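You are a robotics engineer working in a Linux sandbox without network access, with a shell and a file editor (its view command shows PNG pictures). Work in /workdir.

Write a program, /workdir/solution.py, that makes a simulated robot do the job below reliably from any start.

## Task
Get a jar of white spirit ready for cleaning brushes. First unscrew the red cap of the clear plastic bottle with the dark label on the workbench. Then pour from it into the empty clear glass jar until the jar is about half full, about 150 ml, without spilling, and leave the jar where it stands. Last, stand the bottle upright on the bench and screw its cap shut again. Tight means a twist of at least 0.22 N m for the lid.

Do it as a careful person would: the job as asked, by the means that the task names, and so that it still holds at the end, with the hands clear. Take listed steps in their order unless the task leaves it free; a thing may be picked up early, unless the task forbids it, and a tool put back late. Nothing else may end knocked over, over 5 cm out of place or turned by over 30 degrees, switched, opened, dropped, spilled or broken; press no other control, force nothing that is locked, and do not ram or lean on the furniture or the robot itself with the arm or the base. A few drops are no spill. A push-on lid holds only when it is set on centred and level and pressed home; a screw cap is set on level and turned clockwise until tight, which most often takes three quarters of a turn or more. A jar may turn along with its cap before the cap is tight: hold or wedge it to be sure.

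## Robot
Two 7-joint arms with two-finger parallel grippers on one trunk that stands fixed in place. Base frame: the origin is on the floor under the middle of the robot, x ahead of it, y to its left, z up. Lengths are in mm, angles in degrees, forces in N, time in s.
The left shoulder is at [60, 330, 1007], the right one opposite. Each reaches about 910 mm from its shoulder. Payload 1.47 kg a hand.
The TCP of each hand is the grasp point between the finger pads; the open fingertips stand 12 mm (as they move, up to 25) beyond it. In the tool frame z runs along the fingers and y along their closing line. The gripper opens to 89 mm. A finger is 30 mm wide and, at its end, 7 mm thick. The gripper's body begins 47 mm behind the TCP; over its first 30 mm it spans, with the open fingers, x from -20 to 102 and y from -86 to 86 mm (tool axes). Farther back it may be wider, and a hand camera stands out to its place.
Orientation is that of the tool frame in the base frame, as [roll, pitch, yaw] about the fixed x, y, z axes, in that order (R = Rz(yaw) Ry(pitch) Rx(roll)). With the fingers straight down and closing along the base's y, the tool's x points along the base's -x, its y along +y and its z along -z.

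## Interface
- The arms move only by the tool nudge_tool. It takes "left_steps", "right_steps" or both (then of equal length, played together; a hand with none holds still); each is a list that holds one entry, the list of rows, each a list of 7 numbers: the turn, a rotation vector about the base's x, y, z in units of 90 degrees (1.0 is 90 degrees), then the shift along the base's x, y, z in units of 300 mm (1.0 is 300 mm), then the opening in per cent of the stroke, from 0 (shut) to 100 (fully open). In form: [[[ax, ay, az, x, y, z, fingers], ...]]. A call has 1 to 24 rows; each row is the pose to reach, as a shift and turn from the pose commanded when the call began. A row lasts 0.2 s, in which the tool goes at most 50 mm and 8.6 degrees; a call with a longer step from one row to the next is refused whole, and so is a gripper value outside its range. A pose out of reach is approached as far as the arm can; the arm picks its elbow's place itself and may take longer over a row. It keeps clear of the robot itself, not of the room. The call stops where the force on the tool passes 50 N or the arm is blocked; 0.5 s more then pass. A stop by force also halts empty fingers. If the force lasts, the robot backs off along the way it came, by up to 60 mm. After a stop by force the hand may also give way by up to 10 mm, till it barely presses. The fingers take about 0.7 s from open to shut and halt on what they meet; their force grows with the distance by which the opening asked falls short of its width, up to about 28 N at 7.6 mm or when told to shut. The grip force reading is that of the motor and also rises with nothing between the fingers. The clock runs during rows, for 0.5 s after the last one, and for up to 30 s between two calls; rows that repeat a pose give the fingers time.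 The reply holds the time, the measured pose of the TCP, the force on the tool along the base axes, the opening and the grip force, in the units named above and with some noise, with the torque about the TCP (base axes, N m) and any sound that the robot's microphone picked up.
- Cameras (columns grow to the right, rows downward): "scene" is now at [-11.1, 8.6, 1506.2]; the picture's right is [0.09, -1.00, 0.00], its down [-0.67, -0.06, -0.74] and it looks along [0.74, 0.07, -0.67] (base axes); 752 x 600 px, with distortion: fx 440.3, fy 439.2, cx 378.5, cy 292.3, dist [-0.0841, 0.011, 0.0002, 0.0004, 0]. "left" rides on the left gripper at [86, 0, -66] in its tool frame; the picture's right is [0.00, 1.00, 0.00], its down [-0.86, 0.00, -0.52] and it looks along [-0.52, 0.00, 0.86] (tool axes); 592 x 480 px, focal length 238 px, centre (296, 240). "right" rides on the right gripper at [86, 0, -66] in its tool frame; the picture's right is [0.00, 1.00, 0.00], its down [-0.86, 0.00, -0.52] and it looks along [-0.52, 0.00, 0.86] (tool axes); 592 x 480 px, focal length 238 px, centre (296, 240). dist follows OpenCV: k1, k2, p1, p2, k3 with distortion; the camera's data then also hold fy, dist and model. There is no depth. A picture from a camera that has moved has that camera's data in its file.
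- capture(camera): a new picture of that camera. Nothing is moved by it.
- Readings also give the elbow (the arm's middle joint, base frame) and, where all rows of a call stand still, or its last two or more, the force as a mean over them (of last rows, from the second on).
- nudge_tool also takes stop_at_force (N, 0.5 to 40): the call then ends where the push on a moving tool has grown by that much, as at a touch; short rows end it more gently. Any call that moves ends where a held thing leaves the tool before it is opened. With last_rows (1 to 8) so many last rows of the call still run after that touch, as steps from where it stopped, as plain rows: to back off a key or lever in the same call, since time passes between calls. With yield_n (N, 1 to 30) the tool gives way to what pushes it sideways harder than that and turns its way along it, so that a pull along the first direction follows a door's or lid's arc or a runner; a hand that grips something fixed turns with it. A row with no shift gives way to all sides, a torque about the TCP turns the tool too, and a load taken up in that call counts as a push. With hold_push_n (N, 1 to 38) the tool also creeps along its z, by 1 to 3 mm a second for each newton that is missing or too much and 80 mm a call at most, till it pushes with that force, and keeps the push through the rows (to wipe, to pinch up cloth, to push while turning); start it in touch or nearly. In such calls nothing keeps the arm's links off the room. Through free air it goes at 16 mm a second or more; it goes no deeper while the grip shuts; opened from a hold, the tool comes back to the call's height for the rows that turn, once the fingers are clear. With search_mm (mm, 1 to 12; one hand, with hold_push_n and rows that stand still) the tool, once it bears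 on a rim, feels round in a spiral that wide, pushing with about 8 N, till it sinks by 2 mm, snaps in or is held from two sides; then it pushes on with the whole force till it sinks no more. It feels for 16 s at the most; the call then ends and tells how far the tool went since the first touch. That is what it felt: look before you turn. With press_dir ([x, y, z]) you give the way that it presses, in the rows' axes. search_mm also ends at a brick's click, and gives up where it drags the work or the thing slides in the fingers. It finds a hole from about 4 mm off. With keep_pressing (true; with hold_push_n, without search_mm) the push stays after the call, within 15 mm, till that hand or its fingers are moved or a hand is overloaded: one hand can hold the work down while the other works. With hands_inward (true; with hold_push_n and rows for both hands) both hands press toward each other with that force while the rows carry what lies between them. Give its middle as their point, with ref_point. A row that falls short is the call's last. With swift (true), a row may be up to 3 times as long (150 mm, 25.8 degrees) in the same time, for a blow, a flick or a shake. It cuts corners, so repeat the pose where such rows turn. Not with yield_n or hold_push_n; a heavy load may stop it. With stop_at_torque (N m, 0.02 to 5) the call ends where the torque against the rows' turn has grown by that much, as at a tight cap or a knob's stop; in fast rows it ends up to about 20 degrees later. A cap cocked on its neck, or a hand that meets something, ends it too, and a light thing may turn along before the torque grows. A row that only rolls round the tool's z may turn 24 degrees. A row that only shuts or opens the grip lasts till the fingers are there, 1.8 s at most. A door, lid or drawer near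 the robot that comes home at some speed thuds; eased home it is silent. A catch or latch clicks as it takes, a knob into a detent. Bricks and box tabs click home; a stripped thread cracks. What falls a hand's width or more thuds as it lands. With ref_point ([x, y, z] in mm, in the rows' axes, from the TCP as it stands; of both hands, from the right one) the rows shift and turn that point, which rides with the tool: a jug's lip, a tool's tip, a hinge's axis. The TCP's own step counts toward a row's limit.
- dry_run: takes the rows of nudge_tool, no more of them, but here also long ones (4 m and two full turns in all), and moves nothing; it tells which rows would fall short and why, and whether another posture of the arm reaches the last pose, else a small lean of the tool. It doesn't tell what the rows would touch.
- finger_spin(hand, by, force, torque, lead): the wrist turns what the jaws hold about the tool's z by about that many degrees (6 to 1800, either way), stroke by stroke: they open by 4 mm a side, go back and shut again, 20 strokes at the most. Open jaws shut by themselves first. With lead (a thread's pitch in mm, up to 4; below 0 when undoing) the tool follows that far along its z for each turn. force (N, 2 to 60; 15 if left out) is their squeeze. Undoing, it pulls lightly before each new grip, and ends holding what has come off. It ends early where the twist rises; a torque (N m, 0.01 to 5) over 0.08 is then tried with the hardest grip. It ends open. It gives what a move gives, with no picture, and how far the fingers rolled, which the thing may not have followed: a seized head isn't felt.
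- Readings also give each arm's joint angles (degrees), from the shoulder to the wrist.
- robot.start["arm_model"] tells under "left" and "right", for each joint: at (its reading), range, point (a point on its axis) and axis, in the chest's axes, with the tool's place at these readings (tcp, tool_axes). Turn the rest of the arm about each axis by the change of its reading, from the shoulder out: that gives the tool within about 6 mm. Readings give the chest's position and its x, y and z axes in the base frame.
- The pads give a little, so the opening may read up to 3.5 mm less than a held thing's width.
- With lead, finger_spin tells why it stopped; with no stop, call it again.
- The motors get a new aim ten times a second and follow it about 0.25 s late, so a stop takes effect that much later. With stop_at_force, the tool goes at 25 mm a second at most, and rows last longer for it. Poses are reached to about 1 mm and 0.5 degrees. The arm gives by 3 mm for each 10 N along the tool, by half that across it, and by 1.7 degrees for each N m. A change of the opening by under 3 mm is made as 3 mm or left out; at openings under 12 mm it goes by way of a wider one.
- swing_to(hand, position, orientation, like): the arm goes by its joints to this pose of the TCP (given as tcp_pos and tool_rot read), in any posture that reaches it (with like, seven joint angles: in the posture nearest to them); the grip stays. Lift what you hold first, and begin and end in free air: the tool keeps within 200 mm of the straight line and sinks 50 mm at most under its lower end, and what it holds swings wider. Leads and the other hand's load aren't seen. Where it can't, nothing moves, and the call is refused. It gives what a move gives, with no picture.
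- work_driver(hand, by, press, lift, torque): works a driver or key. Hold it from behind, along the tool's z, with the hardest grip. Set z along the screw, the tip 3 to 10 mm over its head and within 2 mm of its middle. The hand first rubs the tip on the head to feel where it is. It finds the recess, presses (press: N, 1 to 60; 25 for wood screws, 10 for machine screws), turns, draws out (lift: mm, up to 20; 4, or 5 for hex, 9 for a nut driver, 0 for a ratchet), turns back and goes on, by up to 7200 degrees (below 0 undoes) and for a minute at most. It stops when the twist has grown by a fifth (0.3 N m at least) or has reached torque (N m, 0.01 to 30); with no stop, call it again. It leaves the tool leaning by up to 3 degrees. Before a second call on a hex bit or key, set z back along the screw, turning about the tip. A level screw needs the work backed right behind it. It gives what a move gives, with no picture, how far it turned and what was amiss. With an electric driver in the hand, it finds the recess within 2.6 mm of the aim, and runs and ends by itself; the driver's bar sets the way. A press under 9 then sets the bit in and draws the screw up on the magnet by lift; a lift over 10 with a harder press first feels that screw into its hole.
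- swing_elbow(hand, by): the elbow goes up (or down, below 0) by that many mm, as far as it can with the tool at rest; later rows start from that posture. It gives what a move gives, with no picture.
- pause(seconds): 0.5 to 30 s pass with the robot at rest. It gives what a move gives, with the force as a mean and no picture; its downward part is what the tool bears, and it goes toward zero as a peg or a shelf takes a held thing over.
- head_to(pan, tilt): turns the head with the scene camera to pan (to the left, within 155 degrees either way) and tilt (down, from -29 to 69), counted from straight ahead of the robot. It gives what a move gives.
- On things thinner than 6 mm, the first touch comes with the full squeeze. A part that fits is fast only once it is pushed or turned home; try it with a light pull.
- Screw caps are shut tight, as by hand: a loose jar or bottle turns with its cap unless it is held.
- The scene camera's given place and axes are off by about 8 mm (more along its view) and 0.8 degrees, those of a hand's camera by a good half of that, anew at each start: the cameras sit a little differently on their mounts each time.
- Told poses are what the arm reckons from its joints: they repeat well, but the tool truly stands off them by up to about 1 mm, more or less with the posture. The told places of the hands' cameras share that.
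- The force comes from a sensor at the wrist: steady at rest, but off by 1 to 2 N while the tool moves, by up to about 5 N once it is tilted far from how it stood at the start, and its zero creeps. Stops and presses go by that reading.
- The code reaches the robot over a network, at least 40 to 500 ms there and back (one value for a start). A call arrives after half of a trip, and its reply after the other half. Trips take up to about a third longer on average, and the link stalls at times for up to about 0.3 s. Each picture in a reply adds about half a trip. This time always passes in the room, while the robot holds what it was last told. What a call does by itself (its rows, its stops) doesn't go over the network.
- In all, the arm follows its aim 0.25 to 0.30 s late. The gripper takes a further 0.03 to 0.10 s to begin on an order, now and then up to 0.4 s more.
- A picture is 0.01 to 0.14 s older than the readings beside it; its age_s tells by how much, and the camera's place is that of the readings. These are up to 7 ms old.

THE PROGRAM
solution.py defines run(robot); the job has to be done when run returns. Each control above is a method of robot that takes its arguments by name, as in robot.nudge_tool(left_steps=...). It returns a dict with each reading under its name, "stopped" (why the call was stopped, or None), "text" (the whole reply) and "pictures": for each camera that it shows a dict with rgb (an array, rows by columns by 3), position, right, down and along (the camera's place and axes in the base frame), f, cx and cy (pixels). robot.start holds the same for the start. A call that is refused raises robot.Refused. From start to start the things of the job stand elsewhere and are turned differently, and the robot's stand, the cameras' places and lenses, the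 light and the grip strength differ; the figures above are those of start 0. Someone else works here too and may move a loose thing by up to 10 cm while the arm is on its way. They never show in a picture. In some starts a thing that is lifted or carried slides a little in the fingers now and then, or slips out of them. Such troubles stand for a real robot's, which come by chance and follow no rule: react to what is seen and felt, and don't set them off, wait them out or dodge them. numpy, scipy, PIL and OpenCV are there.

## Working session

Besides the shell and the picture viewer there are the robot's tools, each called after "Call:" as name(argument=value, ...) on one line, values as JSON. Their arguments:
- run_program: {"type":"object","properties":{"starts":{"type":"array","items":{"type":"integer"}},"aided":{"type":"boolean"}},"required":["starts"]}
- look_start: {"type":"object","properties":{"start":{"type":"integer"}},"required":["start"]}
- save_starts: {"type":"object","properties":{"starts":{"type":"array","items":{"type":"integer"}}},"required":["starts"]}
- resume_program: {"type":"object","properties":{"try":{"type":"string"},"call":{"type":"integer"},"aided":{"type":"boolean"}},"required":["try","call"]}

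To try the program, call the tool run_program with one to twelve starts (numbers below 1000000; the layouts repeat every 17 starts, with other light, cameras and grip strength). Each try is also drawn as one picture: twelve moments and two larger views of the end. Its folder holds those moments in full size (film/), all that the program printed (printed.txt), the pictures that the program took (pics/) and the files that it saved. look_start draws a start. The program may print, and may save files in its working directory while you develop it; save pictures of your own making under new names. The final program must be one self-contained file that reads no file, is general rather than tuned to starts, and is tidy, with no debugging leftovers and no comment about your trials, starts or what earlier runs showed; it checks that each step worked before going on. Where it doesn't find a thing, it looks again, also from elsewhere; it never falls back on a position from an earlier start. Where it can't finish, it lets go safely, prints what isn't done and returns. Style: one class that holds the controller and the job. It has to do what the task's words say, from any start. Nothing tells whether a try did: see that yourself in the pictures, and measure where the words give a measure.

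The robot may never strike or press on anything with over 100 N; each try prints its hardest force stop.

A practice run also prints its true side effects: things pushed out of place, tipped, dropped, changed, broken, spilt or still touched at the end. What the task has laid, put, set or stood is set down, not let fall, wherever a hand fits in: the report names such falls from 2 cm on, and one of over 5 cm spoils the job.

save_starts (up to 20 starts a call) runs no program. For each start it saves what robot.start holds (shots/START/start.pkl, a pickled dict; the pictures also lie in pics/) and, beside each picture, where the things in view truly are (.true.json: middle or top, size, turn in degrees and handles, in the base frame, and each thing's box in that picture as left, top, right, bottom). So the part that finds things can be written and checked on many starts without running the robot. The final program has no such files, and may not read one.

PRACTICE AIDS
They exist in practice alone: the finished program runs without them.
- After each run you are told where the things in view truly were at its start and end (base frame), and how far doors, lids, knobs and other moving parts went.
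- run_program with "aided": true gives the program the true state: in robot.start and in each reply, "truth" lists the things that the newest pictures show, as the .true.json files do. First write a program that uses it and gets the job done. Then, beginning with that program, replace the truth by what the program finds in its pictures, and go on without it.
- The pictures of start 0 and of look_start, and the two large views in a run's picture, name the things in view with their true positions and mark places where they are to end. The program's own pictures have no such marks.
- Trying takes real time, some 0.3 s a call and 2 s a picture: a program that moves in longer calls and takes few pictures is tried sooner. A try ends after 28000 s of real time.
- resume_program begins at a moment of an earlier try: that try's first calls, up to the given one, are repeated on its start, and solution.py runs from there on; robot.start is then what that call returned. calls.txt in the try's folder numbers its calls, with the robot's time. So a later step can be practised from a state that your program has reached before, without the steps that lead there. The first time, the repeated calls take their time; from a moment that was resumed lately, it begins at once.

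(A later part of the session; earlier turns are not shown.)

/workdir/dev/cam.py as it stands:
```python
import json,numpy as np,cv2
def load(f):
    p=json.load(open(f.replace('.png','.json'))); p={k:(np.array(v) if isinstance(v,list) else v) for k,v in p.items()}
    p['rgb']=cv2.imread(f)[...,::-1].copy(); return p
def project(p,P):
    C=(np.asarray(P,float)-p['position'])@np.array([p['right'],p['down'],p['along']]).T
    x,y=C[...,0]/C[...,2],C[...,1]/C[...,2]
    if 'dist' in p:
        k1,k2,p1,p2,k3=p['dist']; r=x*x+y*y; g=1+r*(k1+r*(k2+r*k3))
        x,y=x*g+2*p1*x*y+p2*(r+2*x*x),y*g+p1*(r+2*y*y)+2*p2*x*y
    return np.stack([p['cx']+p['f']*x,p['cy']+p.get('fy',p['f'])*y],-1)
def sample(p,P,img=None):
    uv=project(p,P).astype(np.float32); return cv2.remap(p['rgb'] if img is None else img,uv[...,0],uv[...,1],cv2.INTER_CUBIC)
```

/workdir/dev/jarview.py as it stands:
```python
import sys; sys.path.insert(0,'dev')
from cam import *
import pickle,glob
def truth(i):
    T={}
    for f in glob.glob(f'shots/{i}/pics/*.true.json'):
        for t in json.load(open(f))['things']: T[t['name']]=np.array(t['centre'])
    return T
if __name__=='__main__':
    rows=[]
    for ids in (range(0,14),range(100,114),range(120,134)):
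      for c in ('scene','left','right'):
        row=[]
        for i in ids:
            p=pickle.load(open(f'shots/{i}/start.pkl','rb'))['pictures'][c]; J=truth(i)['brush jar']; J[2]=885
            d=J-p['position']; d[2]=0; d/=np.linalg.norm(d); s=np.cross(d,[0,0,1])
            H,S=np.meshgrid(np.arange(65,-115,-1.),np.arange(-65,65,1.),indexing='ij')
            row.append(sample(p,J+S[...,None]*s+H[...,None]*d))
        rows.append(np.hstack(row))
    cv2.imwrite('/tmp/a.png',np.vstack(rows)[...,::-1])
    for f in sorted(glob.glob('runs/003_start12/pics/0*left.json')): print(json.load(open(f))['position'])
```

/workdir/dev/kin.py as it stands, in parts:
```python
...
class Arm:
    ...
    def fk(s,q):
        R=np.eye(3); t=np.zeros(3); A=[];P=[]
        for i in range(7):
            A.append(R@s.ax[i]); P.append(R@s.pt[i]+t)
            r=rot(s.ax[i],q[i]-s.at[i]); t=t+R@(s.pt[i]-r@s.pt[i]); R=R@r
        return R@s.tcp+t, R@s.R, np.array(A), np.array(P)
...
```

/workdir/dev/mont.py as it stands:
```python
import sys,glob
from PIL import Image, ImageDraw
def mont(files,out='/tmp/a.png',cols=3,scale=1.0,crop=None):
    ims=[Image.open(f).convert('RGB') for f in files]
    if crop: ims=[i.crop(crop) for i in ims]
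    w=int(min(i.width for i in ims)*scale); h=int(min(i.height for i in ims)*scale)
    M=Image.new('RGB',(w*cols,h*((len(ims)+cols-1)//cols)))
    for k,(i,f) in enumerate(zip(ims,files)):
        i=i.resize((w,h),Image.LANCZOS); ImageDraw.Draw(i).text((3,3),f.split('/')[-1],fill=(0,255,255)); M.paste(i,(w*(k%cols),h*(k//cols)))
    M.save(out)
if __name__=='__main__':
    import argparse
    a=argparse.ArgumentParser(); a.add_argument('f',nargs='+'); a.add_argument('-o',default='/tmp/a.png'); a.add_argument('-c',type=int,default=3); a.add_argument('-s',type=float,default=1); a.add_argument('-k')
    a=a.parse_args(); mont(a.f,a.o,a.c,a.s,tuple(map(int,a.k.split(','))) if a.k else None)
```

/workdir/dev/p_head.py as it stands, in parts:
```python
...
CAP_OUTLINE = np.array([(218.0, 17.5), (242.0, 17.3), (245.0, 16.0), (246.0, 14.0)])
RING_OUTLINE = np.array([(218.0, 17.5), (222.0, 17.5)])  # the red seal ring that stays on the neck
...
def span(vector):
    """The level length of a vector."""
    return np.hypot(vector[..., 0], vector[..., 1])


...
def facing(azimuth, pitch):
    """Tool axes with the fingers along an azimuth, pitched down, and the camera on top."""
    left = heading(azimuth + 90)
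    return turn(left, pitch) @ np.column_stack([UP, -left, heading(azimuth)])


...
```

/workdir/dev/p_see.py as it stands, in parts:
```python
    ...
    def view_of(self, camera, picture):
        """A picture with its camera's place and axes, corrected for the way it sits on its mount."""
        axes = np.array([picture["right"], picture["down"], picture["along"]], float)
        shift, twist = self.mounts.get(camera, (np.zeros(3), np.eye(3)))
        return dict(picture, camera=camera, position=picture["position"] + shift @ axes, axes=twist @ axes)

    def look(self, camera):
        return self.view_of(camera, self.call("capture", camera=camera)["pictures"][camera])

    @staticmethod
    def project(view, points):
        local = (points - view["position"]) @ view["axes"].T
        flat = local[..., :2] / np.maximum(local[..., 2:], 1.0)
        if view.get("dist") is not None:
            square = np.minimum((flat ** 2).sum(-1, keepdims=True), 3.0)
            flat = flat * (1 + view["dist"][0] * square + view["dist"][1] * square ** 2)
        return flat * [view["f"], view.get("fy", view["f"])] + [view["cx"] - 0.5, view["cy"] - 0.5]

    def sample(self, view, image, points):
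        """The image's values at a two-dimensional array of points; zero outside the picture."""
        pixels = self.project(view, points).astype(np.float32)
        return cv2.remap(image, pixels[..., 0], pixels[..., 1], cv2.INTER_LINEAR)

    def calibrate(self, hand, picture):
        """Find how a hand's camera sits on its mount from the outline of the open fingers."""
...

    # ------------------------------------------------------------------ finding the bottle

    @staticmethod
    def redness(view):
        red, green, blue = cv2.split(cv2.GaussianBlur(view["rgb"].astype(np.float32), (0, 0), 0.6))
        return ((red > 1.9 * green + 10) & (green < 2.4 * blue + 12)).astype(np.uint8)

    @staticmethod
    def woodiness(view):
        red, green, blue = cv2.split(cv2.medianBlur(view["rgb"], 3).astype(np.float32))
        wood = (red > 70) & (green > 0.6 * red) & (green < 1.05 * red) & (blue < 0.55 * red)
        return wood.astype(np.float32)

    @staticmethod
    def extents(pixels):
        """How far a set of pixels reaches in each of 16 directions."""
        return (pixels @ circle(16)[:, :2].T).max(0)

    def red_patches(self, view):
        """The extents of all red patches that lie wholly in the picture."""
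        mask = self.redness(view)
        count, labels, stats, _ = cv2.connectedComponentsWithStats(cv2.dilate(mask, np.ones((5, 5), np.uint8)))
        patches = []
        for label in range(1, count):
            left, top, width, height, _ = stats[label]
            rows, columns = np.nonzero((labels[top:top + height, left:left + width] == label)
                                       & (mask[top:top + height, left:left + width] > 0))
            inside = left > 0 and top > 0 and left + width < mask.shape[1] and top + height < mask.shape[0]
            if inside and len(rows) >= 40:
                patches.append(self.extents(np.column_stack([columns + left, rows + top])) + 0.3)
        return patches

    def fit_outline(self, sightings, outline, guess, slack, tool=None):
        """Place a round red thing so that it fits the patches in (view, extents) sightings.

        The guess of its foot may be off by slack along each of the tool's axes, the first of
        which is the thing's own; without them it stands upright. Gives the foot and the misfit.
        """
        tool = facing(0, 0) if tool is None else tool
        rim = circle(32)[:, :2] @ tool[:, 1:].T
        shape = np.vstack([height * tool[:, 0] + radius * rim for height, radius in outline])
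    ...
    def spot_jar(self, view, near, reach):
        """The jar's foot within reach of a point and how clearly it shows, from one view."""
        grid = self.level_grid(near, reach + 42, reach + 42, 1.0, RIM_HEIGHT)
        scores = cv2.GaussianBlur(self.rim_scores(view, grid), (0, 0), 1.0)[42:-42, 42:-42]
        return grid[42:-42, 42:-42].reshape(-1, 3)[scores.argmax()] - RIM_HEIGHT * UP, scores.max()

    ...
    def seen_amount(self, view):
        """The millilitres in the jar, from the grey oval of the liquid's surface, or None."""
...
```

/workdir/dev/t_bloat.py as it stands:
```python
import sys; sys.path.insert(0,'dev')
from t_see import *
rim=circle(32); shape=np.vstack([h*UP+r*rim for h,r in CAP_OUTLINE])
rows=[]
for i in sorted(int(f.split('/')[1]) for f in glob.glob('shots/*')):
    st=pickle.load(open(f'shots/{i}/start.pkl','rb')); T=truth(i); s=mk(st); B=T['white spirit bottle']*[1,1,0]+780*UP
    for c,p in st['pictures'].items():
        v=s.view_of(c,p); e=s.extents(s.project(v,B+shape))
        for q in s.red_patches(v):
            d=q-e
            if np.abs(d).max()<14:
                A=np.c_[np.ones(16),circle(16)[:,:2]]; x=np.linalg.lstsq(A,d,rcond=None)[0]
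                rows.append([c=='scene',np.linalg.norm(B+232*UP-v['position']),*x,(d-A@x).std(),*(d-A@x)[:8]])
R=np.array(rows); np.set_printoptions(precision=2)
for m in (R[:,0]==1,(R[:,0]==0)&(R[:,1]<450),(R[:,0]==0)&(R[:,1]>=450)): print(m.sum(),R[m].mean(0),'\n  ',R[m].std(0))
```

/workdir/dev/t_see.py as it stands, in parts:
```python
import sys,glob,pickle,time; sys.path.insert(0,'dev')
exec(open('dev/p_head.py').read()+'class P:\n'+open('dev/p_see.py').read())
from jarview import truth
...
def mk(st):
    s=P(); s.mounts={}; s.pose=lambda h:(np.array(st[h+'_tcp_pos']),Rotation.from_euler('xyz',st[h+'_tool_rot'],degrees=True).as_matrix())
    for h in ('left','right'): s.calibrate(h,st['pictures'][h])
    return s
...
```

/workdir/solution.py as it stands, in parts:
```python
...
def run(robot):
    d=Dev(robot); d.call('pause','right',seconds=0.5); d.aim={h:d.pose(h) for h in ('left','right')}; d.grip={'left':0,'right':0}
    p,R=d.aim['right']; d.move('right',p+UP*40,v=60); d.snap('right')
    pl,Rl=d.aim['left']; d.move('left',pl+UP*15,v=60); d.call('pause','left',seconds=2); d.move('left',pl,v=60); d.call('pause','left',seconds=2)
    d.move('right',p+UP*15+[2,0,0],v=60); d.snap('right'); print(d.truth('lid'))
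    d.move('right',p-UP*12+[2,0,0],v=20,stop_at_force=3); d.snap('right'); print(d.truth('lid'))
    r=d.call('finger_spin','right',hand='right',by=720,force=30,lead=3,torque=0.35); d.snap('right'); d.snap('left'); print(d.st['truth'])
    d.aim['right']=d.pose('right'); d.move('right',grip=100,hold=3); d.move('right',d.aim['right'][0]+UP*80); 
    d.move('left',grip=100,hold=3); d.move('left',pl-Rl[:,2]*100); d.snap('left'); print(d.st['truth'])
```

```bash
cd /workdir && cat > dev/t_close.py <<'E'
import sys; sys.path.insert(0,'dev')
from t_see import *
from cam import load
st=pickle.load(open('shots/12/start.pkl','rb')); s=mk(st); s.bench=780; s.bottle=np.array([587.,-164,780]); s.jar=np.array([641.,259,780])
print({h:(m[0],Rotation.from_matrix(m[1]).as_rotvec(degrees=True)) for h,m in s.mounts.items()})
def V(f): return s.view_of(f.split('_')[-1][:-4],load('runs/'+f))
for f in ['003_start12/pics/'+n+'.png' for n in '004_left 007_left 018_right 020_right 023_right'.split()]+['005_start12/pics/055_left.png','005_start12/pics/048_right.png']:
    v=V(f); print(f,[ (a,round(b,2)) for a,b in (s.fit_outline([(v,p)],CAP_OUTLINE,s.bottle,sl) for p in s.red_patches(v) for sl in (200,np.array([.3,200,200]))) if b<3 and span(a-s.bottle)<100])
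for f in ['004_start12/pics/034_right.png','005_start12/pics/035_right.png','005_start12/pics/043_right.png']:
    v=V(f); print(f,[ (a,round(b,2)) for a,b in (s.fit_outline([(v,p)],RING_OUTLINE,s.bottle,sl) for p in s.red_patches(v) for sl in (200,np.array([.3,200,200]))) if span(a-s.bottle)<100])
for f in sorted(glob.glob('runs/004_start12/pics/*_right.png'))[1:]:
    v=V(f[5:]); j,q=s.spot_jar(v,np.array([641.,259,780]),30); s.jar=np.array([641.,259,780]); a=s.seen_amount(v); s.jar=j; print(f[-13:],j,round(float(q),2),a,s.seen_amount(v))
E
python3 dev/t_close.py
```

```text
{'left': (array([ 1.6, -3. ,  6.8]), array([ 0.2, -0.2, -0.2])), 'right': (array([  2.4,   5.7, -11.6]), array([-0. , -0.1,  0.2]))}
003_start12/pics/004_left.png [(array([ 589.1, -168.5,  780.6]), np.float64(0.51)), (array([ 590. , -169.3,  780. ]), np.float64(0.52))]
003_start12/pics/007_left.png [(array([ 591.8, -170.9,  782.8]), np.float64(0.38)), (array([ 590.4, -169.7,  782.4]), np.float64(0.41))]
003_start12/pics/018_right.png [(array([ 592.2, -163.1,  772.5]), np.float64(0.48)), (array([ 588. , -164.3,  780. ]), np.float64(0.49))]
003_start12/pics/020_right.png [(array([ 591.8, -163.3,  775.9]), np.float64(0.57)), (array([ 588.5, -164.3,  779.9]), np.float64(0.58))]
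003_start12/pics/023_right.png [(array([ 591.7, -163.5,  776.7]), np.float64(0.52)), (array([ 588.3, -164.5,  779.9]), np.float64(0.5))]
005_start12/pics/055_left.png []
005_start12/pics/048_right.png [(array([ 584.3, -166.2,  775.2]), np.float64(0.68)), (array([ 587.4, -163.2,  779.9]), np.float64(0.67))]
004_start12/pics/034_right.png [(array([ 576.3, -171.7,  780. ]), np.float64(3.72)), (array([ 578.3, -169.7,  855.5]), np.float64(2.86)), (array([ 650.9, -130.1,  780. ]), np.float64(1.78))]
005_start12/pics/035_right.png [(array([ 576.3, -171.7,  780. ]), np.float64(3.71)), (array([ 578.3, -169.7,  855.5]), np.float64(2.93)), (array([ 650.7, -130.1,  780. ]), np.float64(1.84))]
005_start12/pics/043_right.png [(array([ 650.3, -131.2,  644.3]), np.float64(4.37)), (array([ 578.1, -171. ,  780. ]), np.float64(4.2)), (array([ 579.4, -170.3,  830.6]), np.float64(2.98)), (array([ 627.7, -144. ,  780. ]), np.float64(2.07))]
050_right.png [640. 258. 780.] 0.43 None None
056_right.png [640. 259. 780.] 0.43 None None
060_right.png [640. 258. 780.] 0.44 None None
065_right.png [640. 258. 780.] 0.43 None None
069_right.png [640. 258. 780.] 0.44 None None
072_right.png [640. 258. 780.] 0.44 None None
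076_right.png [640. 258. 780.] 0.43 None None
079_right.png [640. 258. 780.] 0.43 None None
083_right.png [640. 258. 780.] 0.43 None None
086_right.png [640. 258. 780.] 0.43 None None
089_right.png [640. 258. 780.] 0.44 None None
093_right.png [640. 258. 780.] 0.44 None None
096_right.png [640. 258. 780.] 0.44 None None
100_right.png [640. 258. 780.] 0.44 None None
103_right.png [640. 259. 780.] 0.45 None None
107_right.png [640. 258. 780.] 0.45 None None
110_right.png [640. 258. 780.] 0.44 None None
113_right.png [640. 258. 780.] 0.44 31.681978455469284 33.47022727699087
117_right.png [640. 258. 780.] 0.44 51.4440420284328 56.04822408000644
120_right.png [640. 258. 780.] 0.45 78.62432349808043 83.19853436969369
123_right.png [640. 258. 780.] 0.45 124.31523774548941 128.0821385827374
127_right.png [640. 258. 780.] 0.45 155.11004501627718 158.83902331754388
131_right.png [640. 258. 780.] 0.44 160.79851094336354 164.5154312936525
141_right.png [640. 258. 780.] 0.44 160.79095353998483 164.50135248133913
```

```bash
cd /workdir && python3 - <<'E'
import re
s=open('dev/p_see.py').read()
old=s[s.index("        red, green, blue = cv2.split(cv2.GaussianBlur(view[\"rgb\"].astype(np.float32), (0, 0), 0.6))\n        return ((red > 1.9"):s.index("    @staticmethod\n    def woodiness")]
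new='''        red, green, blue = cv2.split(cv2.GaussianBlur(view["rgb"].astype(np.float32), (0, 0), 0.6))
        sure = ((red > 1.9 * green + 10) & (green < 2.4 * blue + 12)).astype(np.uint8)
        strength, around = red - 1.3 * green, np.ones((5, 5), np.uint8)
        return sure & (strength > 0.5 * cv2.dilate(strength, around)) | cv2.dilate(sure, around) & (strength > 0.5 * cv2.dilate(strength, around)) | cv2.erode(sure, around)

'''
s=s.replace(old,new); open('dev/p_see.py','w').write(s)
E
python3 dev/t_bloat.py; python3 dev/t_close.py | head -11
python3 dev/mont.py runs/004_start12/pics/034_right.png runs/005_start12/pics/043_right.png runs/005_start12/pics/045_right.png runs/005_start12/pics/048_right.png -c 4 -s 3 -k 230,170,350,370
```

```text
57 [  1.   888.15  -0.56  -0.05  -0.74   0.4   -0.32  -0.17  -0.24   0.23   0.3    0.46  -0.07  -0.23] 
   [ 0.   59.58  0.46  3.94  3.68  0.34  0.37  0.53  0.65  0.33  0.4   0.38  0.41  0.28]
6 [  0.   419.13  -0.67  -1.19  -1.08   0.28  -0.39   0.02   0.03   0.17   0.03   0.25   0.02   0.05] 
   [ 0.   24.85  0.2   1.17  0.94  0.05  0.22  0.06  0.12  0.1   0.22  0.13  0.24  0.14]
82 [  0.   555.85  -0.6    0.02  -0.7    0.41  -0.48  -0.19  -0.25   0.22   0.2    0.38   0.06   0.07] 
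   [ 0.   61.72  0.41  1.79  1.89  0.27  0.4   0.46  0.59  0.46  0.44  0.45  0.42  0.22]
{'left': (array([ 1.6, -3. ,  6.8]), array([ 0.2, -0.2, -0.2])), 'right': (array([  2.4,   5.7, -11.6]), array([-0. , -0.1,  0.2]))}
003_start12/pics/004_left.png [(array([ 588.8, -168.3,  780.5]), np.float64(0.38)), (array([ 589.5, -168.8,  780. ]), np.float64(0.39))]
003_start12/pics/007_left.png [(array([ 591.1, -170.3,  782.7]), np.float64(0.38)), (array([ 589.7, -169.2,  782.3]), np.float64(0.41))]
003_start12/pics/018_right.png [(array([ 589.9, -163.7,  777.2]), np.float64(0.48)), (array([ 588.4, -164.2,  780. ]), np.float64(0.51))]
003_start12/pics/020_right.png [(array([ 590.5, -163.8,  777.6]), np.float64(0.42)), (array([ 588.6, -164.4,  779.9]), np.float64(0.46))]
003_start12/pics/023_right.png [(array([ 590.3, -163.9,  778. ]), np.float64(0.32)), (array([ 588.4, -164.5,  779.9]), np.float64(0.33))]
005_start12/pics/055_left.png []
005_start12/pics/048_right.png [(array([ 585.8, -165.1,  777.5]), np.float64(0.49)), (array([ 587.3, -163.6,  779.9]), np.float64(0.51))]
004_start12/pics/034_right.png [(array([ 657.1, -128.9,  602.1]), np.float64(3.86)), (array([ 577.3, -171.3,  780. ]), np.float64(3.8)), (array([ 576.7, -170.6,  857.4]), np.float64(2.74)), (array([ 651.3, -130. ,  780. ]), np.float64(1.63))]
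005_start12/pics/035_right.png [(array([ 654.9, -130.5,  606.7]), np.float64(3.9)), (array([ 577.2, -171.6,  780. ]), np.float64(3.83)), (array([ 576.7, -170.6,  857.4]), np.float64(2.8)), (array([ 651.3, -130. ,  780. ]), np.float64(1.68))]
005_start12/pics/043_right.png [(array([ 634. , -140.5,  677.7]), np.float64(4.41)), (array([ 579. , -170.7,  780. ]), np.float64(4.34)), (array([ 578.2, -170.9,  832.2]), np.float64(2.81)), (array([ 628.3, -143.5,  780. ]), np.float64(1.88))]
```

View /tmp/a.png

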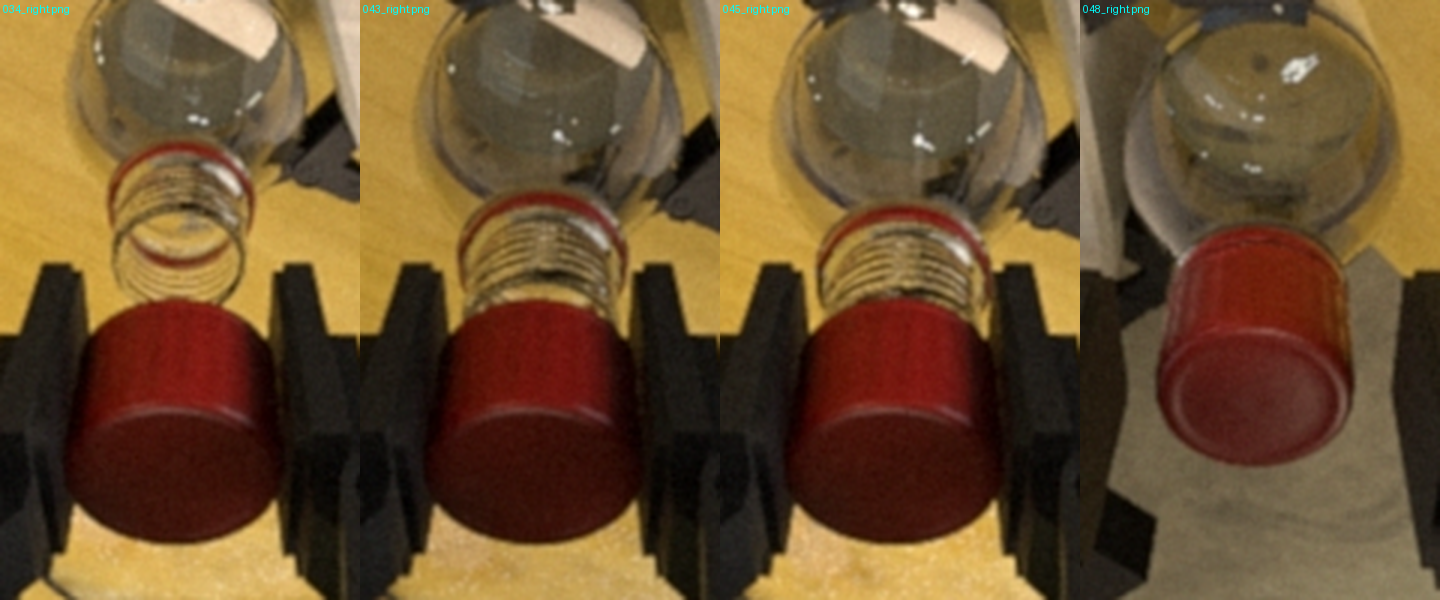

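```bash
cd /workdir && cat > dev/k3.py <<'E'
import sys; sys.path.insert(0,'dev')
from kin import *
exec(open('dev/p_head.py').read())
np.set_printoptions(precision=0,suppress=True,linewidth=200)
st=pickle.load(open('shots/0/start.pkl','rb')); A={h:Arm(st,h) for h in ('left','right')}
def fam(h,p,R,q0,j3s):
    a=A[h]
    for j3 in j3s:
        keep=a.rng.copy(); a.rng[2]=np.radians([j3,j3]); q=np.radians(q0); q[2]=np.radians(j3)
        from scipy.optimize import least_squares
        def f(x):
            qq=np.r_[x[:2],np.radians(j3),x[2:]]; t,Rq,_,_=a.fk(qq); return np.r_[(t-p)/300,Rot.from_matrix(R@Rq.T).as_rotvec()]
        r=least_squares(f,np.delete(q,2)); q=np.r_[r.x[:2],np.radians(j3),r.x[2:]]; a.rng=keep
        P=a.fk(q)[3]; print(h,j3,np.degrees(q),'elbow',P[3],'wrist',P[4],round(np.abs(r.fun).max(),3))
fam('left',np.array([660,330,1150.]),facing(0,0),[0,0,0,130,0,-40,0],[-60,-30,0,30,60])
print()
fam('right',np.array([430,-260,1230.]),facing(15,45),[0,-30,0,110,0,40,0],[-60,-30,0,30,60])
print()
fam('right',np.array([500,-260,1230.]),facing(15,50),[0,-30,0,110,0,40,0],[-60,-30,0,30,60])
print()
fam('right',np.array([600,-150,1025.]),facing(18,90),[0,20,0,90,0,90,0],[-60,-30,0,30,60,80])
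fam('left',np.array([600,-150,911.]),facing(-42,0),[40,60,0,110,0,-60,0],[-60,-30,0,30,60,80])
E
python3 dev/k3.py; grep -n "dry_run" -A6 runs/002_start0/printed.txt | cut -c1-400 | head -40; cat runs/002_start0/calls.txt
```

```text
left -60 [ 55.  10. -60. 136.  -5. -52.  12.] elbow [ 141.  293. 1291.] wrist [ 413.  346. 1076.] 0.0
left -30 [ 28.   6. -30. 136.  -2. -52.   4.] elbow [ 140.  317. 1294.] wrist [ 413.  336. 1074.] 0.0
left 0 [ -0.   5.   0. 136.  -0. -52.   0.] elbow [ 140.  330. 1294.] wrist [ 413.  330. 1074.] 0.0
left 30 [-28.   6.  30. 136.   2. -52.  -4.] elbow [ 140.  343. 1294.] wrist [ 413.  325. 1074.] 0.0
left 60 [-55.  10.  60. 136.   5. -52. -12.] elbow [ 141.  367. 1291.] wrist [ 413.  314. 1076.] 0.0

right -60 [ 74. -68. -60. 140. -72.  34.  31.] elbow [  34. -594. 1143.] wrist [ 334. -418. 1191.] 0.359
right -30 [ 84. -68. -30. 127. -59.  80.  39.] elbow [  60. -586. 1159.] wrist [ 244. -365. 1360.] 0.027
right 0 [  8. -48.   0. 133.   6.  51.  -8.] elbow [-122. -357. 1241.] wrist [ 207. -308. 1351.] 0.0
right 30 [-68. -66.  30. 126.  65.  86. -50.] elbow [ -10.  -89. 1166.] wrist [ 230. -249. 1367.] 0.051
right 60 [-56. -62.  60. 136.  75.  36. -41.] elbow [ -41. -100. 1167.] wrist [ 303. -155. 1207.] 0.378

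right -60 [ 95. -33. -60.  92. -35.  75.  16.] elbow [ 117. -462. 1268.] wrist [ 405. -330. 1418.] 0.258
right -30 [ 54. -40. -30. 119. -28.  57.  15.] elbow [  -8. -468. 1262.] wrist [ 298. -335. 1372.] 0.0
right 0 [  7. -32.   0. 120.   7.  52. -10.] elbow [ -50. -343. 1283.] wrist [ 288. -303. 1371.] 0.0
right 30 [-42. -40.  30. 118.  40.  63. -34.] elbow [ -36. -209. 1262.] wrist [ 289. -272. 1379.] 0.0
right 60 [-82. -31.  60.  90.  45.  81. -33.] elbow [  89. -197. 1272.] wrist [ 396. -263. 1429.] 0.255

right -60 [ 63.  29. -60.  83.  25.  82. -15.] elbow [ 177. -202. 1249.] wrist [ 524. -153. 1272.] 0.0
right -30 [ 42.  21. -30.  84.  10.  78.  -6.] elbow [ 185. -251. 1265.] wrist [ 526. -166. 1272.] 0.0
right 0 [18. 18.  0. 84.  0. 78.  0.] elbow [ 195. -285. 1269.] wrist [ 528. -174. 1272.] 0.0
right 30 [ -5.  21.  30.  84. -10.  78.   7.] elbow [ 207. -318. 1265.] wrist [ 531. -182. 1272.] 0.0
right 60 [-26.  29.  60.  83. -25.  82.  16.] elbow [ 230. -362. 1249.] wrist [ 537. -193. 1272.] 0.0
right 80 [-110.  -61.   80.   79.   63.  104.  -33.] elbow [ 196. -111. 1155.] wrist [ 527. -130. 1272.] 0.0
left -60 [ 81.  79. -60. 102.  12. -64.  55.] elbow [ 152.   49. 1039.] wrist [458.  61. 867.] 0.0
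left -30 [ 63.  62. -30. 101.   5. -67.  24.] elbow [ 212.   93. 1105.] wrist [437.  38. 842.] 0.0
left 0 [ 41.  57.   0. 101.  -1. -68.   0.] elbow [ 266.  149. 1123.] wrist [417.  15. 835.] 0.0
left 30 [ 20.  62.  30. 101.  -7. -67. -24.] elbow [ 314.  209. 1105.] wrist [396.  -8. 841.] 0.0
left 60 [  2.  79.  60. 103. -12. -63. -54.] elbow [ 351.  274. 1039.] wrist [375. -31. 867.] 0.0
left 80 [ -5.  98.  80. 104. -15. -59. -81.] elbow [353. 305. 958.] wrist [366. -41. 899.] 0.0
1 1.3 s nudge_tool
2 1.6 s dry_run
3 1.9 s capture
4 3.9 s pause
5 5.7 s pause
6 7.5 s pause
7 9.3 s pause
8 11.1 s pause
9 13.0 s pause
10 14.8 s pause
11 16.6 s pause
12 18.4 s pause
13 39.2 s pause
14 60.0 s pause
15 80.8 s pause
16 101.6 s pause
17 122.5 s pause
18 143.3 s pause
19 164.1 s pause
20 184.8 s pause
21 186.2 s head_to
22 191.0 s swing_to
23 191.3 s capture
24 191.7 s capture
```

```bash
cd /workdir && cat > dev/p_head.py <<'E'
"""Uncap the white spirit, pour about 150 ml of it into the glass jar, and cap it again.

The left hand holds the bottle by its body and pours. The right hand works the cap and, while it
holds the cap, lends its camera to watch the jar fill. Lengths are in mm, angles in degrees.
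"""
import warnings

import cv2
import numpy as np
from scipy.ndimage import map_coordinates
from scipy.optimize import least_squares
from scipy.spatial.transform import Rotation

HANDS = ("left", "right")
UP = np.array([0.0, 0.0, 1.0])
ROW_SECONDS, ROWS_PER_CALL = 0.2, 24

# The things' shapes. Outlines are (height over the bottle's foot, radius) pairs.
BOTTLE_RADIUS, BOTTLE_HEIGHT, LIP_RADIUS = 38.0, 243.0, 12.0
BOTTLE_INSIDE = np.array([(2, 30), (9, 37.5), (145, 37.5), (160, 35.5), (170, 32), (210, 14.5), (243, 11.5)])
CAP_WIDTH = 35.0
CAPPED_OUTLINE = np.array([(218.0, 17.5), (242.0, 17.3), (245.0, 16.0), (246.0, 14.0)])
CAP_OUTLINE = np.array([(224.0, 17.5), (242.0, 17.3), (245.0, 16.0), (246.0, 14.0)])
RING_OUTLINE = np.array([(218.0, 17.5), (222.0, 17.5)])  # the red seal ring that stays on the neck
JAR_RADIUS, JAR_HEIGHT, JAR_INNER_RADIUS, JAR_FLOOR = 37.0, 108.0, 34.5, 5.0
RIM_HEIGHT, RIM_RADIUS = 102.0, 31.5  # the dark line that the jar's neck shows in a picture
BOTTLE_NEWTONS, NEWTONS_PER_ML = 0.40, 0.00765

# Straight pieces of an open finger's silhouette in the tool frame, and samples on each.
FINGER_EDGES = [((15.0, 53.2, -18.0), (15.0, 53.2, -6.0), 8), ((15.0, 52.2, 2.0), (15.0, 52.2, 10.0), 6),
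                ((15.0, 50.7, 11.9), (15.0, 47.3, 11.9), 4), ((11.0, 44.3, 11.0), (-10.0, 44.3, 11.0), 10),
                ((-13.8, 44.3, 8.0), (-13.8, 44.3, -20.0), 12)]

# Where the hands wait (position, azimuth, pitch), and postures there that are far from all joint limits.
READY = {"left": ((680, 400, 1190), 0, 0), "right": ((520, -280, 1190), 20, 50)}
POSTURES = {"left": (-60, 15, 60, 125, 5, -35, -15), "right": (-80, 30, 105, 120, -35, 50, 15)}
# Further places to look from: the right hand's (position, azimuth, pitch) and the head's (pan, tilt).
LOOKOUTS = [(((520, -60, 1230), 35, 50), (10, 42)), (((520, -450, 1230), 5, 45), (-15, 42)),
            (((640, -200, 1200), 25, 55), (0, 52))]

BODY_GRIP, CAP_GRIP = 130.0, 245.0  # heights of the two grips over the bottle's foot
CAP_OPENING = 60.0  # per cent: clear of the cap, and of the other hand's camera beside it
TARGET_ML, TOLERANCE_ML = 153.0, 15.0
TIGHT_TORQUE, THREAD_LEAD = 0.35, 3.0
# The lip's way to the jar: tilt, height over the rim, and distance short of the jar's middle.
LIP_PATH = np.array([(0, 280, 135), (20, 222, 90), (40, 150, 50), (60, 70, 17), (75, 26, 10), (90, 17, 10)])


def heading(azimuth):
    angle = np.radians(azimuth)
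    return np.stack([np.cos(angle), np.sin(angle), np.zeros_like(angle)], -1)


def bearing(vector):
    return np.degrees(np.arctan2(vector[..., 1], vector[..., 0]))


def span(vector):
    """The level length of a vector."""
    return np.hypot(vector[..., 0], vector[..., 1])


def turn(axis, angle):
    return Rotation.from_rotvec(angle * axis, degrees=True).as_matrix()


def turn_between(tool, goal):
    return Rotation.from_matrix(goal @ tool.T).as_rotvec(degrees=True)


def facing(azimuth, pitch):
    """Tool axes with the fingers along an azimuth, pitched down, and the camera on top."""
    left = heading(azimuth + 90)
    return turn(left, pitch) @ np.column_stack([UP, -left, heading(azimuth)])


def circle(count):
    return heading(np.arange(count) * 360 / count)


def passing_distance(first, last, point):
    """How near the level lines from first to last come to a point."""
    line = (last - first)[..., :2]
    share = ((point - first)[..., :2] * line).sum(-1) / ((line ** 2).sum(-1) + 1e-9)
    return span(first + np.clip(share, 0, 1)[..., None] * (last - first) - point)


E
cat > dev/p_move.py <<'E'
class WhiteSpiritJob:
    """The controller of the two arms and their cameras, and the job that they do."""

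    def __init__(self, robot):
        self.robot, self.state = robot, dict(robot.start)
        self.aims = {hand: self.pose(hand) for hand in HANDS}
        self.openings = dict.fromkeys(HANDS, 100.0)
        self.shoulders = {hand: np.add(self.state["chest position"], self.state["arm_model"][hand]["point"][0])
                          for hand in HANDS}
        self.mounts = {}  # corrections of the hand cameras' places
        self.bench = self.bottle = self.jar = None  # the bench's height, and the feet of the two things
        self.spots = self.room = None  # points on the bench, and how much bare bench lies round each
        self.azimuth = self.empty_force = None  # of the left hand's grip on the bottle
        self.mouth = self.pour_way = None  # the mouth in the left tool's frame; azimuth and slant of the pour
        self.cap_way = self.cap_in_hand = None  # how the cap stood to the neck and to the hand as it came off
        self.capped, self.lifted = True, False
        self.tilt = self.amount = 0.0

    # ------------------------------------------------------------------ moving

    def call(self, name, **arguments):
        reply = getattr(self.robot, name)(**arguments)
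        self.state.update(reply)
        return reply

    def pose(self, hand):
        tool = Rotation.from_euler("xyz", self.state[f"{hand}_tool_rot"], degrees=True).as_matrix()
        return np.array(self.state[f"{hand}_tcp_pos"]), tool

    def shifted(self, hand, shift):
        return self.aims[hand][0] + shift, self.aims[hand][1]

    def rows(self, hand, poses):
        position, tool = self.aims[hand]
        rows = [np.r_[turn_between(tool, t) / 90, (p - position) / 300, self.openings[hand]] for p, t in poses]
        return {f"{hand}_steps": [np.array(rows).tolist()]}

    def reaches(self, hand, *stops):
        return "fall short" not in self.call("dry_run", **self.rows(hand, stops))["text"]

    def move(self, hand, *stops, speed=220.0, turning=38.0, wait=0.0, **options):
        """Go in straight lines through the stops, after a wait. Tells whether a touch ended the move."""
        position, tool = self.aims[hand]
        poses = [self.aims[hand]] * round(wait / ROW_SECONDS)
        for goal, goal_tool in stops:
            shift, twist = goal - position, turn_between(tool, goal_tool)
            count = 1 + int(max(np.linalg.norm(shift) / speed, np.linalg.norm(twist) / turning) / ROW_SECONDS)
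            poses += [(position + share * shift, turn(twist, share) @ tool) for share in np.arange(1, count + 1) / count]
            position, tool = goal, goal_tool
        for first in range(0, len(poses), ROWS_PER_CALL):
            part = poses[first:first + ROWS_PER_CALL]
            stopped = self.call("nudge_tool", **self.rows(hand, part), **options)["stopped"]
            reached = self.pose(hand)
            short = (np.linalg.norm(reached[0] - part[-1][0]) > 8
                     or np.linalg.norm(turn_between(reached[1], part[-1][1])) > 4)
            self.aims[hand] = reached if stopped or short or "hold_push_n" in options else part[-1]
            if stopped and options:
                return True
            if stopped or short and not options:
                raise RuntimeError(f"the {hand} hand's move ended early: {stopped or 'out of reach'}")
        return False

    def travel(self, hand, goal, height):
        """Go to a pose by way of a height over the bench that is clear of everything."""
        position, tool = self.aims[hand]
        rise, fall = (max(self.bench + height - p[2], 0) * UP for p in (position, goal[0]))
        self.move(hand, (position + rise, tool), (goal[0] + fall, goal[1]), goal)

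    def swing(self, hand, position, azimuth, pitch):
        angles = Rotation.from_matrix(facing(azimuth, pitch)).as_euler("xyz", degrees=True)
        self.call("swing_to", hand=hand, position=list(position), orientation=angles.tolist(),
                  like=list(POSTURES[hand]))
        self.aims[hand] = self.pose(hand)

    def grip(self, hand, opening):
        self.openings[hand] = opening
        self.move(hand, wait=0.4)

    def holds(self, hand, width):
        return self.openings[hand] == 0 and abs(self.state[f"{hand}_grip_width"] - width) < 0.2 * width

    def load(self):
        """The downward force on the left hand at rest."""
        return -self.call("pause", seconds=0.5)["left_mean force"][2]

    def set_down(self, hand, gap):
        """Lower what the hand holds by about gap, until the bench bears it."""
        self.move(hand, self.shifted(hand, -max(gap - 8, 0) * UP), speed=110)
        if not self.move(hand, self.shifted(hand, -40 * UP), speed=12, stop_at_force=5):
            raise RuntimeError("the bench was not felt under the hand's load")

E
python3 - <<'E'
s=open('/workdir/dev/p_see.py').read()
a=s.index("    # ------------------------------------------------------------------ finding the bottle")
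head=s[:a]
rest='''    # ------------------------------------------------------------------ finding the bottle

    @staticmethod
    def redness(view):
        """How strongly red each pixel is; zero away from pure reds."""
        red, green, blue = cv2.split(cv2.GaussianBlur(view["rgb"].astype(np.float32), (0, 0), 0.6))
        pure = (red > 1.9 * green + 10) & (green < 2.4 * blue + 12)
        return np.maximum(red - 1.3 * green, 0) * cv2.dilate(pure.astype(np.uint8), np.ones((5, 5), np.uint8))

    @staticmethod
    def woodiness(view):
        red, green, blue = cv2.split(cv2.medianBlur(view["rgb"], 3).astype(np.float32))
        wood = (red > 70) & (green > 0.6 * red) & (green < 1.05 * red) & (blue < 0.55 * red)
        return wood.astype(np.float32)

    @staticmethod
    def extents(pixels):
        """How far a set of pixels reaches in each of 16 directions."""
        return (pixels @ circle(16)[:, :2].T).max(0)

    def red_patches(self, view):
        """The extents of all red patches, each with its edge where the red has faded by half."""
        red, around = self.redness(view), np.ones((5, 5), np.uint8)
        mask = (red > np.maximum(0.5 * cv2.dilate(red, around), 10)).astype(np.uint8)
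        count, labels = cv2.connectedComponents(cv2.dilate(mask, around))
        pixels, labels = np.argwhere(mask)[:, ::-1], labels[mask > 0]
        return [self.extents(pixels[labels == label]) + 0.9 for label in range(1, count) if (labels == label).sum() >= 40]

    def fit_outline(self, sightings, outline, guess, slack, axes=None):
        """Place a round red thing so that it fits the patches in (view, extents) sightings.

        The guess of its foot may be off by slack along each of the axes, the first of which is the
        thing's own; without them it stands upright. Gives the foot and the misfit.
        """
        axes = facing(0, 0) if axes is None else axes
        rim = circle(32)[:, :2] @ axes[:, 1:].T
        shape = np.vstack([height * axes[:, 0] + radius * rim for height, radius in outline])
        compass = circle(16)[:, :2]

        def misfits(x):
            parts = []
            for (view, patch), (bloat, *aim) in zip(sightings, x[3:].reshape(-1, 3)):
                loose = (5.0 if view["camera"] == "scene" else 1.5) * (len(sightings) > 1)
                pixels = np.clip(self.project(view, guess + axes @ x[:3] + shape), -0.9, view["rgb"].shape[1::-1])
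                parts.append(self.extents(pixels) + 0.5 * bloat + loose * compass @ aim - patch)
            return np.concatenate(parts)

        x = np.zeros(3 + 3 * len(sightings))
        for loss in ("linear", "soft_l1"):
            x = least_squares(lambda x: np.r_[misfits(x), x[:3] / slack, x[3:]], x, loss=loss, f_scale=0.7).x
        size = np.mean([patch[0] + patch[8] for _, patch in sightings])
        return guess + axes @ x[:3], np.sqrt(np.mean(misfits(x) ** 2)) / (0.5 + 0.015 * size)

    def spot_red(self, view, outline, guess, slack, axes=None):
        """The foot of a round red thing within twice the slack of a guess, and its sighting; or two Nones."""
        best, least = (None, None), 1.5
        for patch in self.red_patches(view):
            foot, misfit = self.fit_outline([(view, patch)], outline, guess, np.array(slack), axes)
            if misfit < least and np.linalg.norm(foot - guess) < 2 * max(slack):
                best, least = (foot, (view, patch)), misfit
        return best

    def shows_label(self, view, foot):
        """Whether something other than bare bench stands where the bottle's label would be."""
        points = foot + np.linspace(50, 120, 15)[None, :, None] * UP
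        return self.sample(view, self.woodiness(view), points).mean() < 0.4

    def search_bottle(self, views):
        """The foot of a capped bottle that at least two of the views agree on, or None."""
        found = []
        for view in views:
            for patch in self.red_patches(view):
                ray = np.r_[((patch[0] - patch[8]) / 2 - view["cx"]) / view["f"],
                            ((patch[4] - patch[12]) / 2 - view["cy"]) / view["f"], 1] @ view["axes"]
                cap = view["position"] + ray * view["f"] * CAP_WIDTH / (patch[:8] + patch[8:]).min()
                foot, misfit = self.fit_outline([(view, patch)], CAPPED_OUTLINE, cap - 232 * UP, 300)
                if misfit < 1.5 and self.shows_label(view, foot):
                    found.append((view, patch, foot, misfit))
        best, best_score = None, 1.0
        for _, _, foot, _ in found:
            near = {id(v): (v, p) for v, p, f, _ in sorted(found, key=lambda s: -s[3])
                    if np.linalg.norm(f - foot) < 0.2 * np.linalg.norm(f - v["position"])}
            foot, misfit = self.fit_outline(list(near.values()), CAPPED_OUTLINE, foot, 300)
            if misfit < 1.5 and len(near) - misfit / 2 > best_score and span(foot) < 1100:
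                best, best_score = foot, len(near) - misfit / 2
        return best

    def spot_neck(self, view, reach):
        """The open bottle's foot from its seal ring as seen from above, near where it stood, or None."""
        step, height = 0.25 if reach < 30 else 1.0, RING_OUTLINE[:, 0].mean()
        grid = self.level_grid(self.bottle, reach + 25, reach + 25, step, height)
        red = self.sample(view, np.minimum(self.redness(view), 50), grid)
        off = span(self.level_grid((0, 0), 24, 24, step, 0)) - RING_OUTLINE[0, 1] + 0.7
        line, beside = np.exp(-(off / 1.2) ** 2), np.exp(-((np.abs(off) - 4.5) / 1.2) ** 2)
        scores = cv2.filter2D(red, -1, line / line.sum() - beside / beside.sum())
        scores[span(grid - self.bottle) > reach] = 0
        return grid.reshape(-1, 3)[scores.argmax()] - height * UP if scores.max() > 8 else None

    # ------------------------------------------------------------------ finding the jar and the bench

    def level_grid(self, middle, half_x, half_y, step, height):
        x, y = np.meshgrid(np.arange(-half_x, half_x + 0.1, step), np.arange(-half_y, half_y + 0.1, step))
        return np.stack([x + middle[0], y + middle[1], np.full_like(x, self.bench + height)], -1)

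    def rim_scores(self, view, grid):
        """How clearly a thin dark ring of the rim's size shows on bare bench round each grid point."""
        step = grid[0, 1, 0] - grid[0, 0, 0]
        grey = view["rgb"][..., :2].mean(-1, dtype=np.float32)
        light = cv2.GaussianBlur(np.log(self.sample(view, grey, grid) + 10), (0, 0), 1.5 / step)
        wood = self.sample(view, self.woodiness(view), grid)

        def at(image, offset):
            shift = np.array([[1, 0, -offset[0] / step], [0, 1, -offset[1] / step]])
            return cv2.warpAffine(image, shift, image.shape[::-1])

        lines = []
        for way in circle(24):
            inner, outer = (RIM_RADIUS - 7) * way, (RIM_RADIUS + 7) * way
            dip = np.minimum(at(light, inner), at(light, outer)) - at(light, RIM_RADIUS * way)
            lines.append(np.tanh(np.maximum(dip, 0) / 0.15) * at(wood, inner) * at(wood, outer))
        return np.mean(lines, axis=0)

    def spot_jar(self, view, near, reach):
        """The jar's foot within reach of a point and how clearly it shows, from one view."""
        grid = self.level_grid(near, reach + 42, reach + 42, 1.0, RIM_HEIGHT)
        scores = cv2.GaussianBlur(self.rim_scores(view, grid), (0, 0), 1.0)[42:-42, 42:-42]
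        return grid[42:-42, 42:-42].reshape(-1, 3)[scores.argmax()] - RIM_HEIGHT * UP, scores.max()

    def track_jar(self, view):
        """Follow the jar to where this view shows it, if it does."""
        foot, score = self.spot_jar(view, self.jar, 130)
        seen = score > (0.25 if span(foot - self.jar) < 15 else 0.33)
        if seen:
            self.jar = foot
        return seen

    def search_jar(self, views):
        """The jar's foot anywhere within the arms' reach, or None."""
        grid = self.level_grid((720, 0), 380, 760, 2.0, RIM_HEIGHT)
        votes = np.zeros(grid.shape[:2], np.float32)
        for view in views:
            width = 25 if view["camera"] == "scene" else 11
            votes += cv2.dilate(np.maximum(self.rim_scores(view, grid) - 0.1, 0), np.ones((width, width), np.uint8))
        near = grid.reshape(-1, 3)[cv2.blur(votes, (9, 9)).argmax()]
        foot, score = max((self.spot_jar(view, near, 25) for view in views if view["camera"] != "scene"),
                          key=lambda spot: spot[1])
        return foot if score > 0.33 else None

    def seen_amount(self, view):
        """The millilitres in the jar, from the grey oval of the liquid's surface, or None."""
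        light = np.log(cv2.GaussianBlur(view["rgb"][..., 0].astype(np.float32), (0, 0), 0.6) + 10)
        levels = np.arange(JAR_FLOOR + 8, 80, 0.5)
        middles = self.jar + levels[:, None, None] * UP
        inner, outer = (self.sample(view, light, middles + (JAR_INNER_RADIUS + gap) * circle(48)) for gap in (-2.5, 2.5))
        contrast = np.clip(outer - inner, -0.1, 0.2).mean(1)
        if contrast.max() < 0.08:
            return None
        top = contrast > 0.8 * contrast.max()
        return (np.average(levels[top], weights=contrast[top]) - JAR_FLOOR) * np.pi * JAR_INNER_RADIUS ** 2 / 1000

    def map_bench(self, views):
        """Work out how far each point lies from the bench's edge and from other things on it."""
        grid = self.level_grid((700, -50), 350, 550, 5.0, 0)
        wood = np.max([cv2.blur(self.sample(view, self.woodiness(view), grid), (5, 5)) for view in views], axis=0)
        bare = (wood > 0.5) | (span(grid - self.bottle) < 45) | (span(grid - self.jar) < 45)
        room = 5.0 * cv2.distanceTransform(np.pad(bare, 1).astype(np.uint8), cv2.DIST_L2, 5)[1:-1, 1:-1]
        self.spots, self.room = grid[::2, ::2].reshape(-1, 3), room[::2, ::2].ravel()

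'''
open('/workdir/dev/p_see.py','w').write(head+rest)
E
cat > dev/p_job.py <<'E'
    # ------------------------------------------------------------------ getting hold of the bottle

    def survey(self, views):
        """Find the bottle, the jar and the bare bench, looking from more places while one is missing."""
        for lookout in [None] + LOOKOUTS:
            if lookout:
                self.swing("right", *lookout[0])
                self.call("head_to", pan=lookout[1][0], tilt=lookout[1][1])
            views = views + [self.look("right"), self.look("scene")]
            bottle = self.search_bottle(views)
            if bottle is not None:
                self.bottle, self.bench = bottle, bottle[2]
                self.jar = self.search_jar(views)
                if self.jar is not None:
                    return self.map_bench(views)
        raise RuntimeError("the bottle and the jar were not both found")

    def look_around(self):
        """Set the cameras right, bring the arms into their working postures and survey the bench."""
        pictures = self.state["pictures"]
        for hand in HANDS:
            self.calibrate(hand, pictures[hand])
        views = [self.view_of(camera, picture) for camera, picture in pictures.items()]
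        for hand in HANDS:
            position, tool = self.aims[hand]
            self.move(hand, (np.array([position[0], READY[hand][0][1], 1230]), tool))
        for hand in HANDS:
            self.swing(hand, *READY[hand])
            if hand not in self.mounts:
                self.calibrate(hand, self.call("capture", camera=hand)["pictures"][hand])
        self.survey(views)

    def check_bottle(self, hand, height_slack=0.3):
        """Look for the capped bottle near where it stood. Gives the sighting and how far it has moved."""
        view = self.look(hand)
        self.track_jar(view)
        foot, sighting = self.spot_red(view, CAPPED_OUTLINE, self.bottle, (height_slack, 100, 100))
        if foot is None:
            raise RuntimeError("the bottle is not where it was")
        moved, self.bottle, self.bench = span(foot - self.bottle), foot, foot[2]
        return sighting, moved

    def workroom(self, feet):
        """For places of the bottle: the margin by which both hands can work there, and the left's azimuth."""
        left, right = (span(feet - self.shoulders[hand]) for hand in HANDS)
        reach = np.min([left - 690, 838 - left, right - 400, 622 - right], axis=0)
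        swerves = np.array([0, -6, 6, -12, 12])
        azimuths = bearing(feet - self.shoulders["left"])[:, None] + swerves
        lane = passing_distance(feet[:, None], feet[:, None] - 420 * heading(azimuths), self.jar) - 150
        best = (np.minimum(lane, 25) - 0.1 * np.abs(swerves)).argmax(1)
        each = np.arange(len(feet))
        return np.minimum(reach, lane[each, best]), azimuths[each, best]

    def choose_station(self):
        """The nearest bare place where both hands can work on the bottle."""
        margins = np.minimum(self.workroom(self.spots)[0], self.room - 50)
        if margins.max() < 0:
            raise RuntimeError("there is no free place on the bench that both hands reach")
        best = (span(self.spots - self.bottle) - 100 * np.minimum(margins, 22)).argmin()
        return np.r_[self.spots[best, :2], self.bench]

    def way_round_jar(self, hand, reach, station):
        """A point by which the bottle can be carried low over bare bench to the station."""
        corners = self.spots[(self.room > 50) & (span(self.spots - self.shoulders[hand]) < reach)]
        gaps = np.minimum(*(passing_distance(end, corners, self.jar) for end in (self.bottle, station)))
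        lengths = span(corners - self.bottle) + span(corners - station) + 0.05 * span(corners - station)
        wanted = min(BOTTLE_RADIUS + JAR_RADIUS + 45, span(self.bottle - self.jar) - 1)
        return np.r_[corners[(lengths + 100 * np.maximum(wanted - gaps, 0)).argmin(), :2], self.bench]

    def fetch_bottle(self):
        """Carry the bottle by its cap, just over the bench, to where both hands can work on it."""
        hand = "right" if span(self.bottle - self.shoulders["right"]) < 885 else "left"
        reach = max(span(self.bottle - self.shoulders[hand]) + 15, 700 if hand == "right" else 850)
        pitch = np.interp(reach, (700, 850, 900), (55, 35, 20))

        def at(foot, back=0.0, lift=0.0):
            tool = facing(bearing(foot - self.shoulders[hand]), pitch)
            return foot + (CAP_GRIP + lift) * UP - back * tool[:, 2], tool

        self.openings[hand] = 100.0
        self.travel(hand, at(self.bottle, back=130), 290)
        if self.check_bottle(hand, 8)[1] > 25:
            return
        self.move(hand, at(self.bottle, back=55))
        if self.check_bottle(hand, 3)[1] > 12:
            return self.move(hand, self.shifted(hand, 70 * UP))
        self.move(hand, at(self.bottle), speed=100)
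        self.grip(hand, 0.0)
        if not self.holds(hand, CAP_WIDTH):
            raise RuntimeError("the fingers missed the cap")
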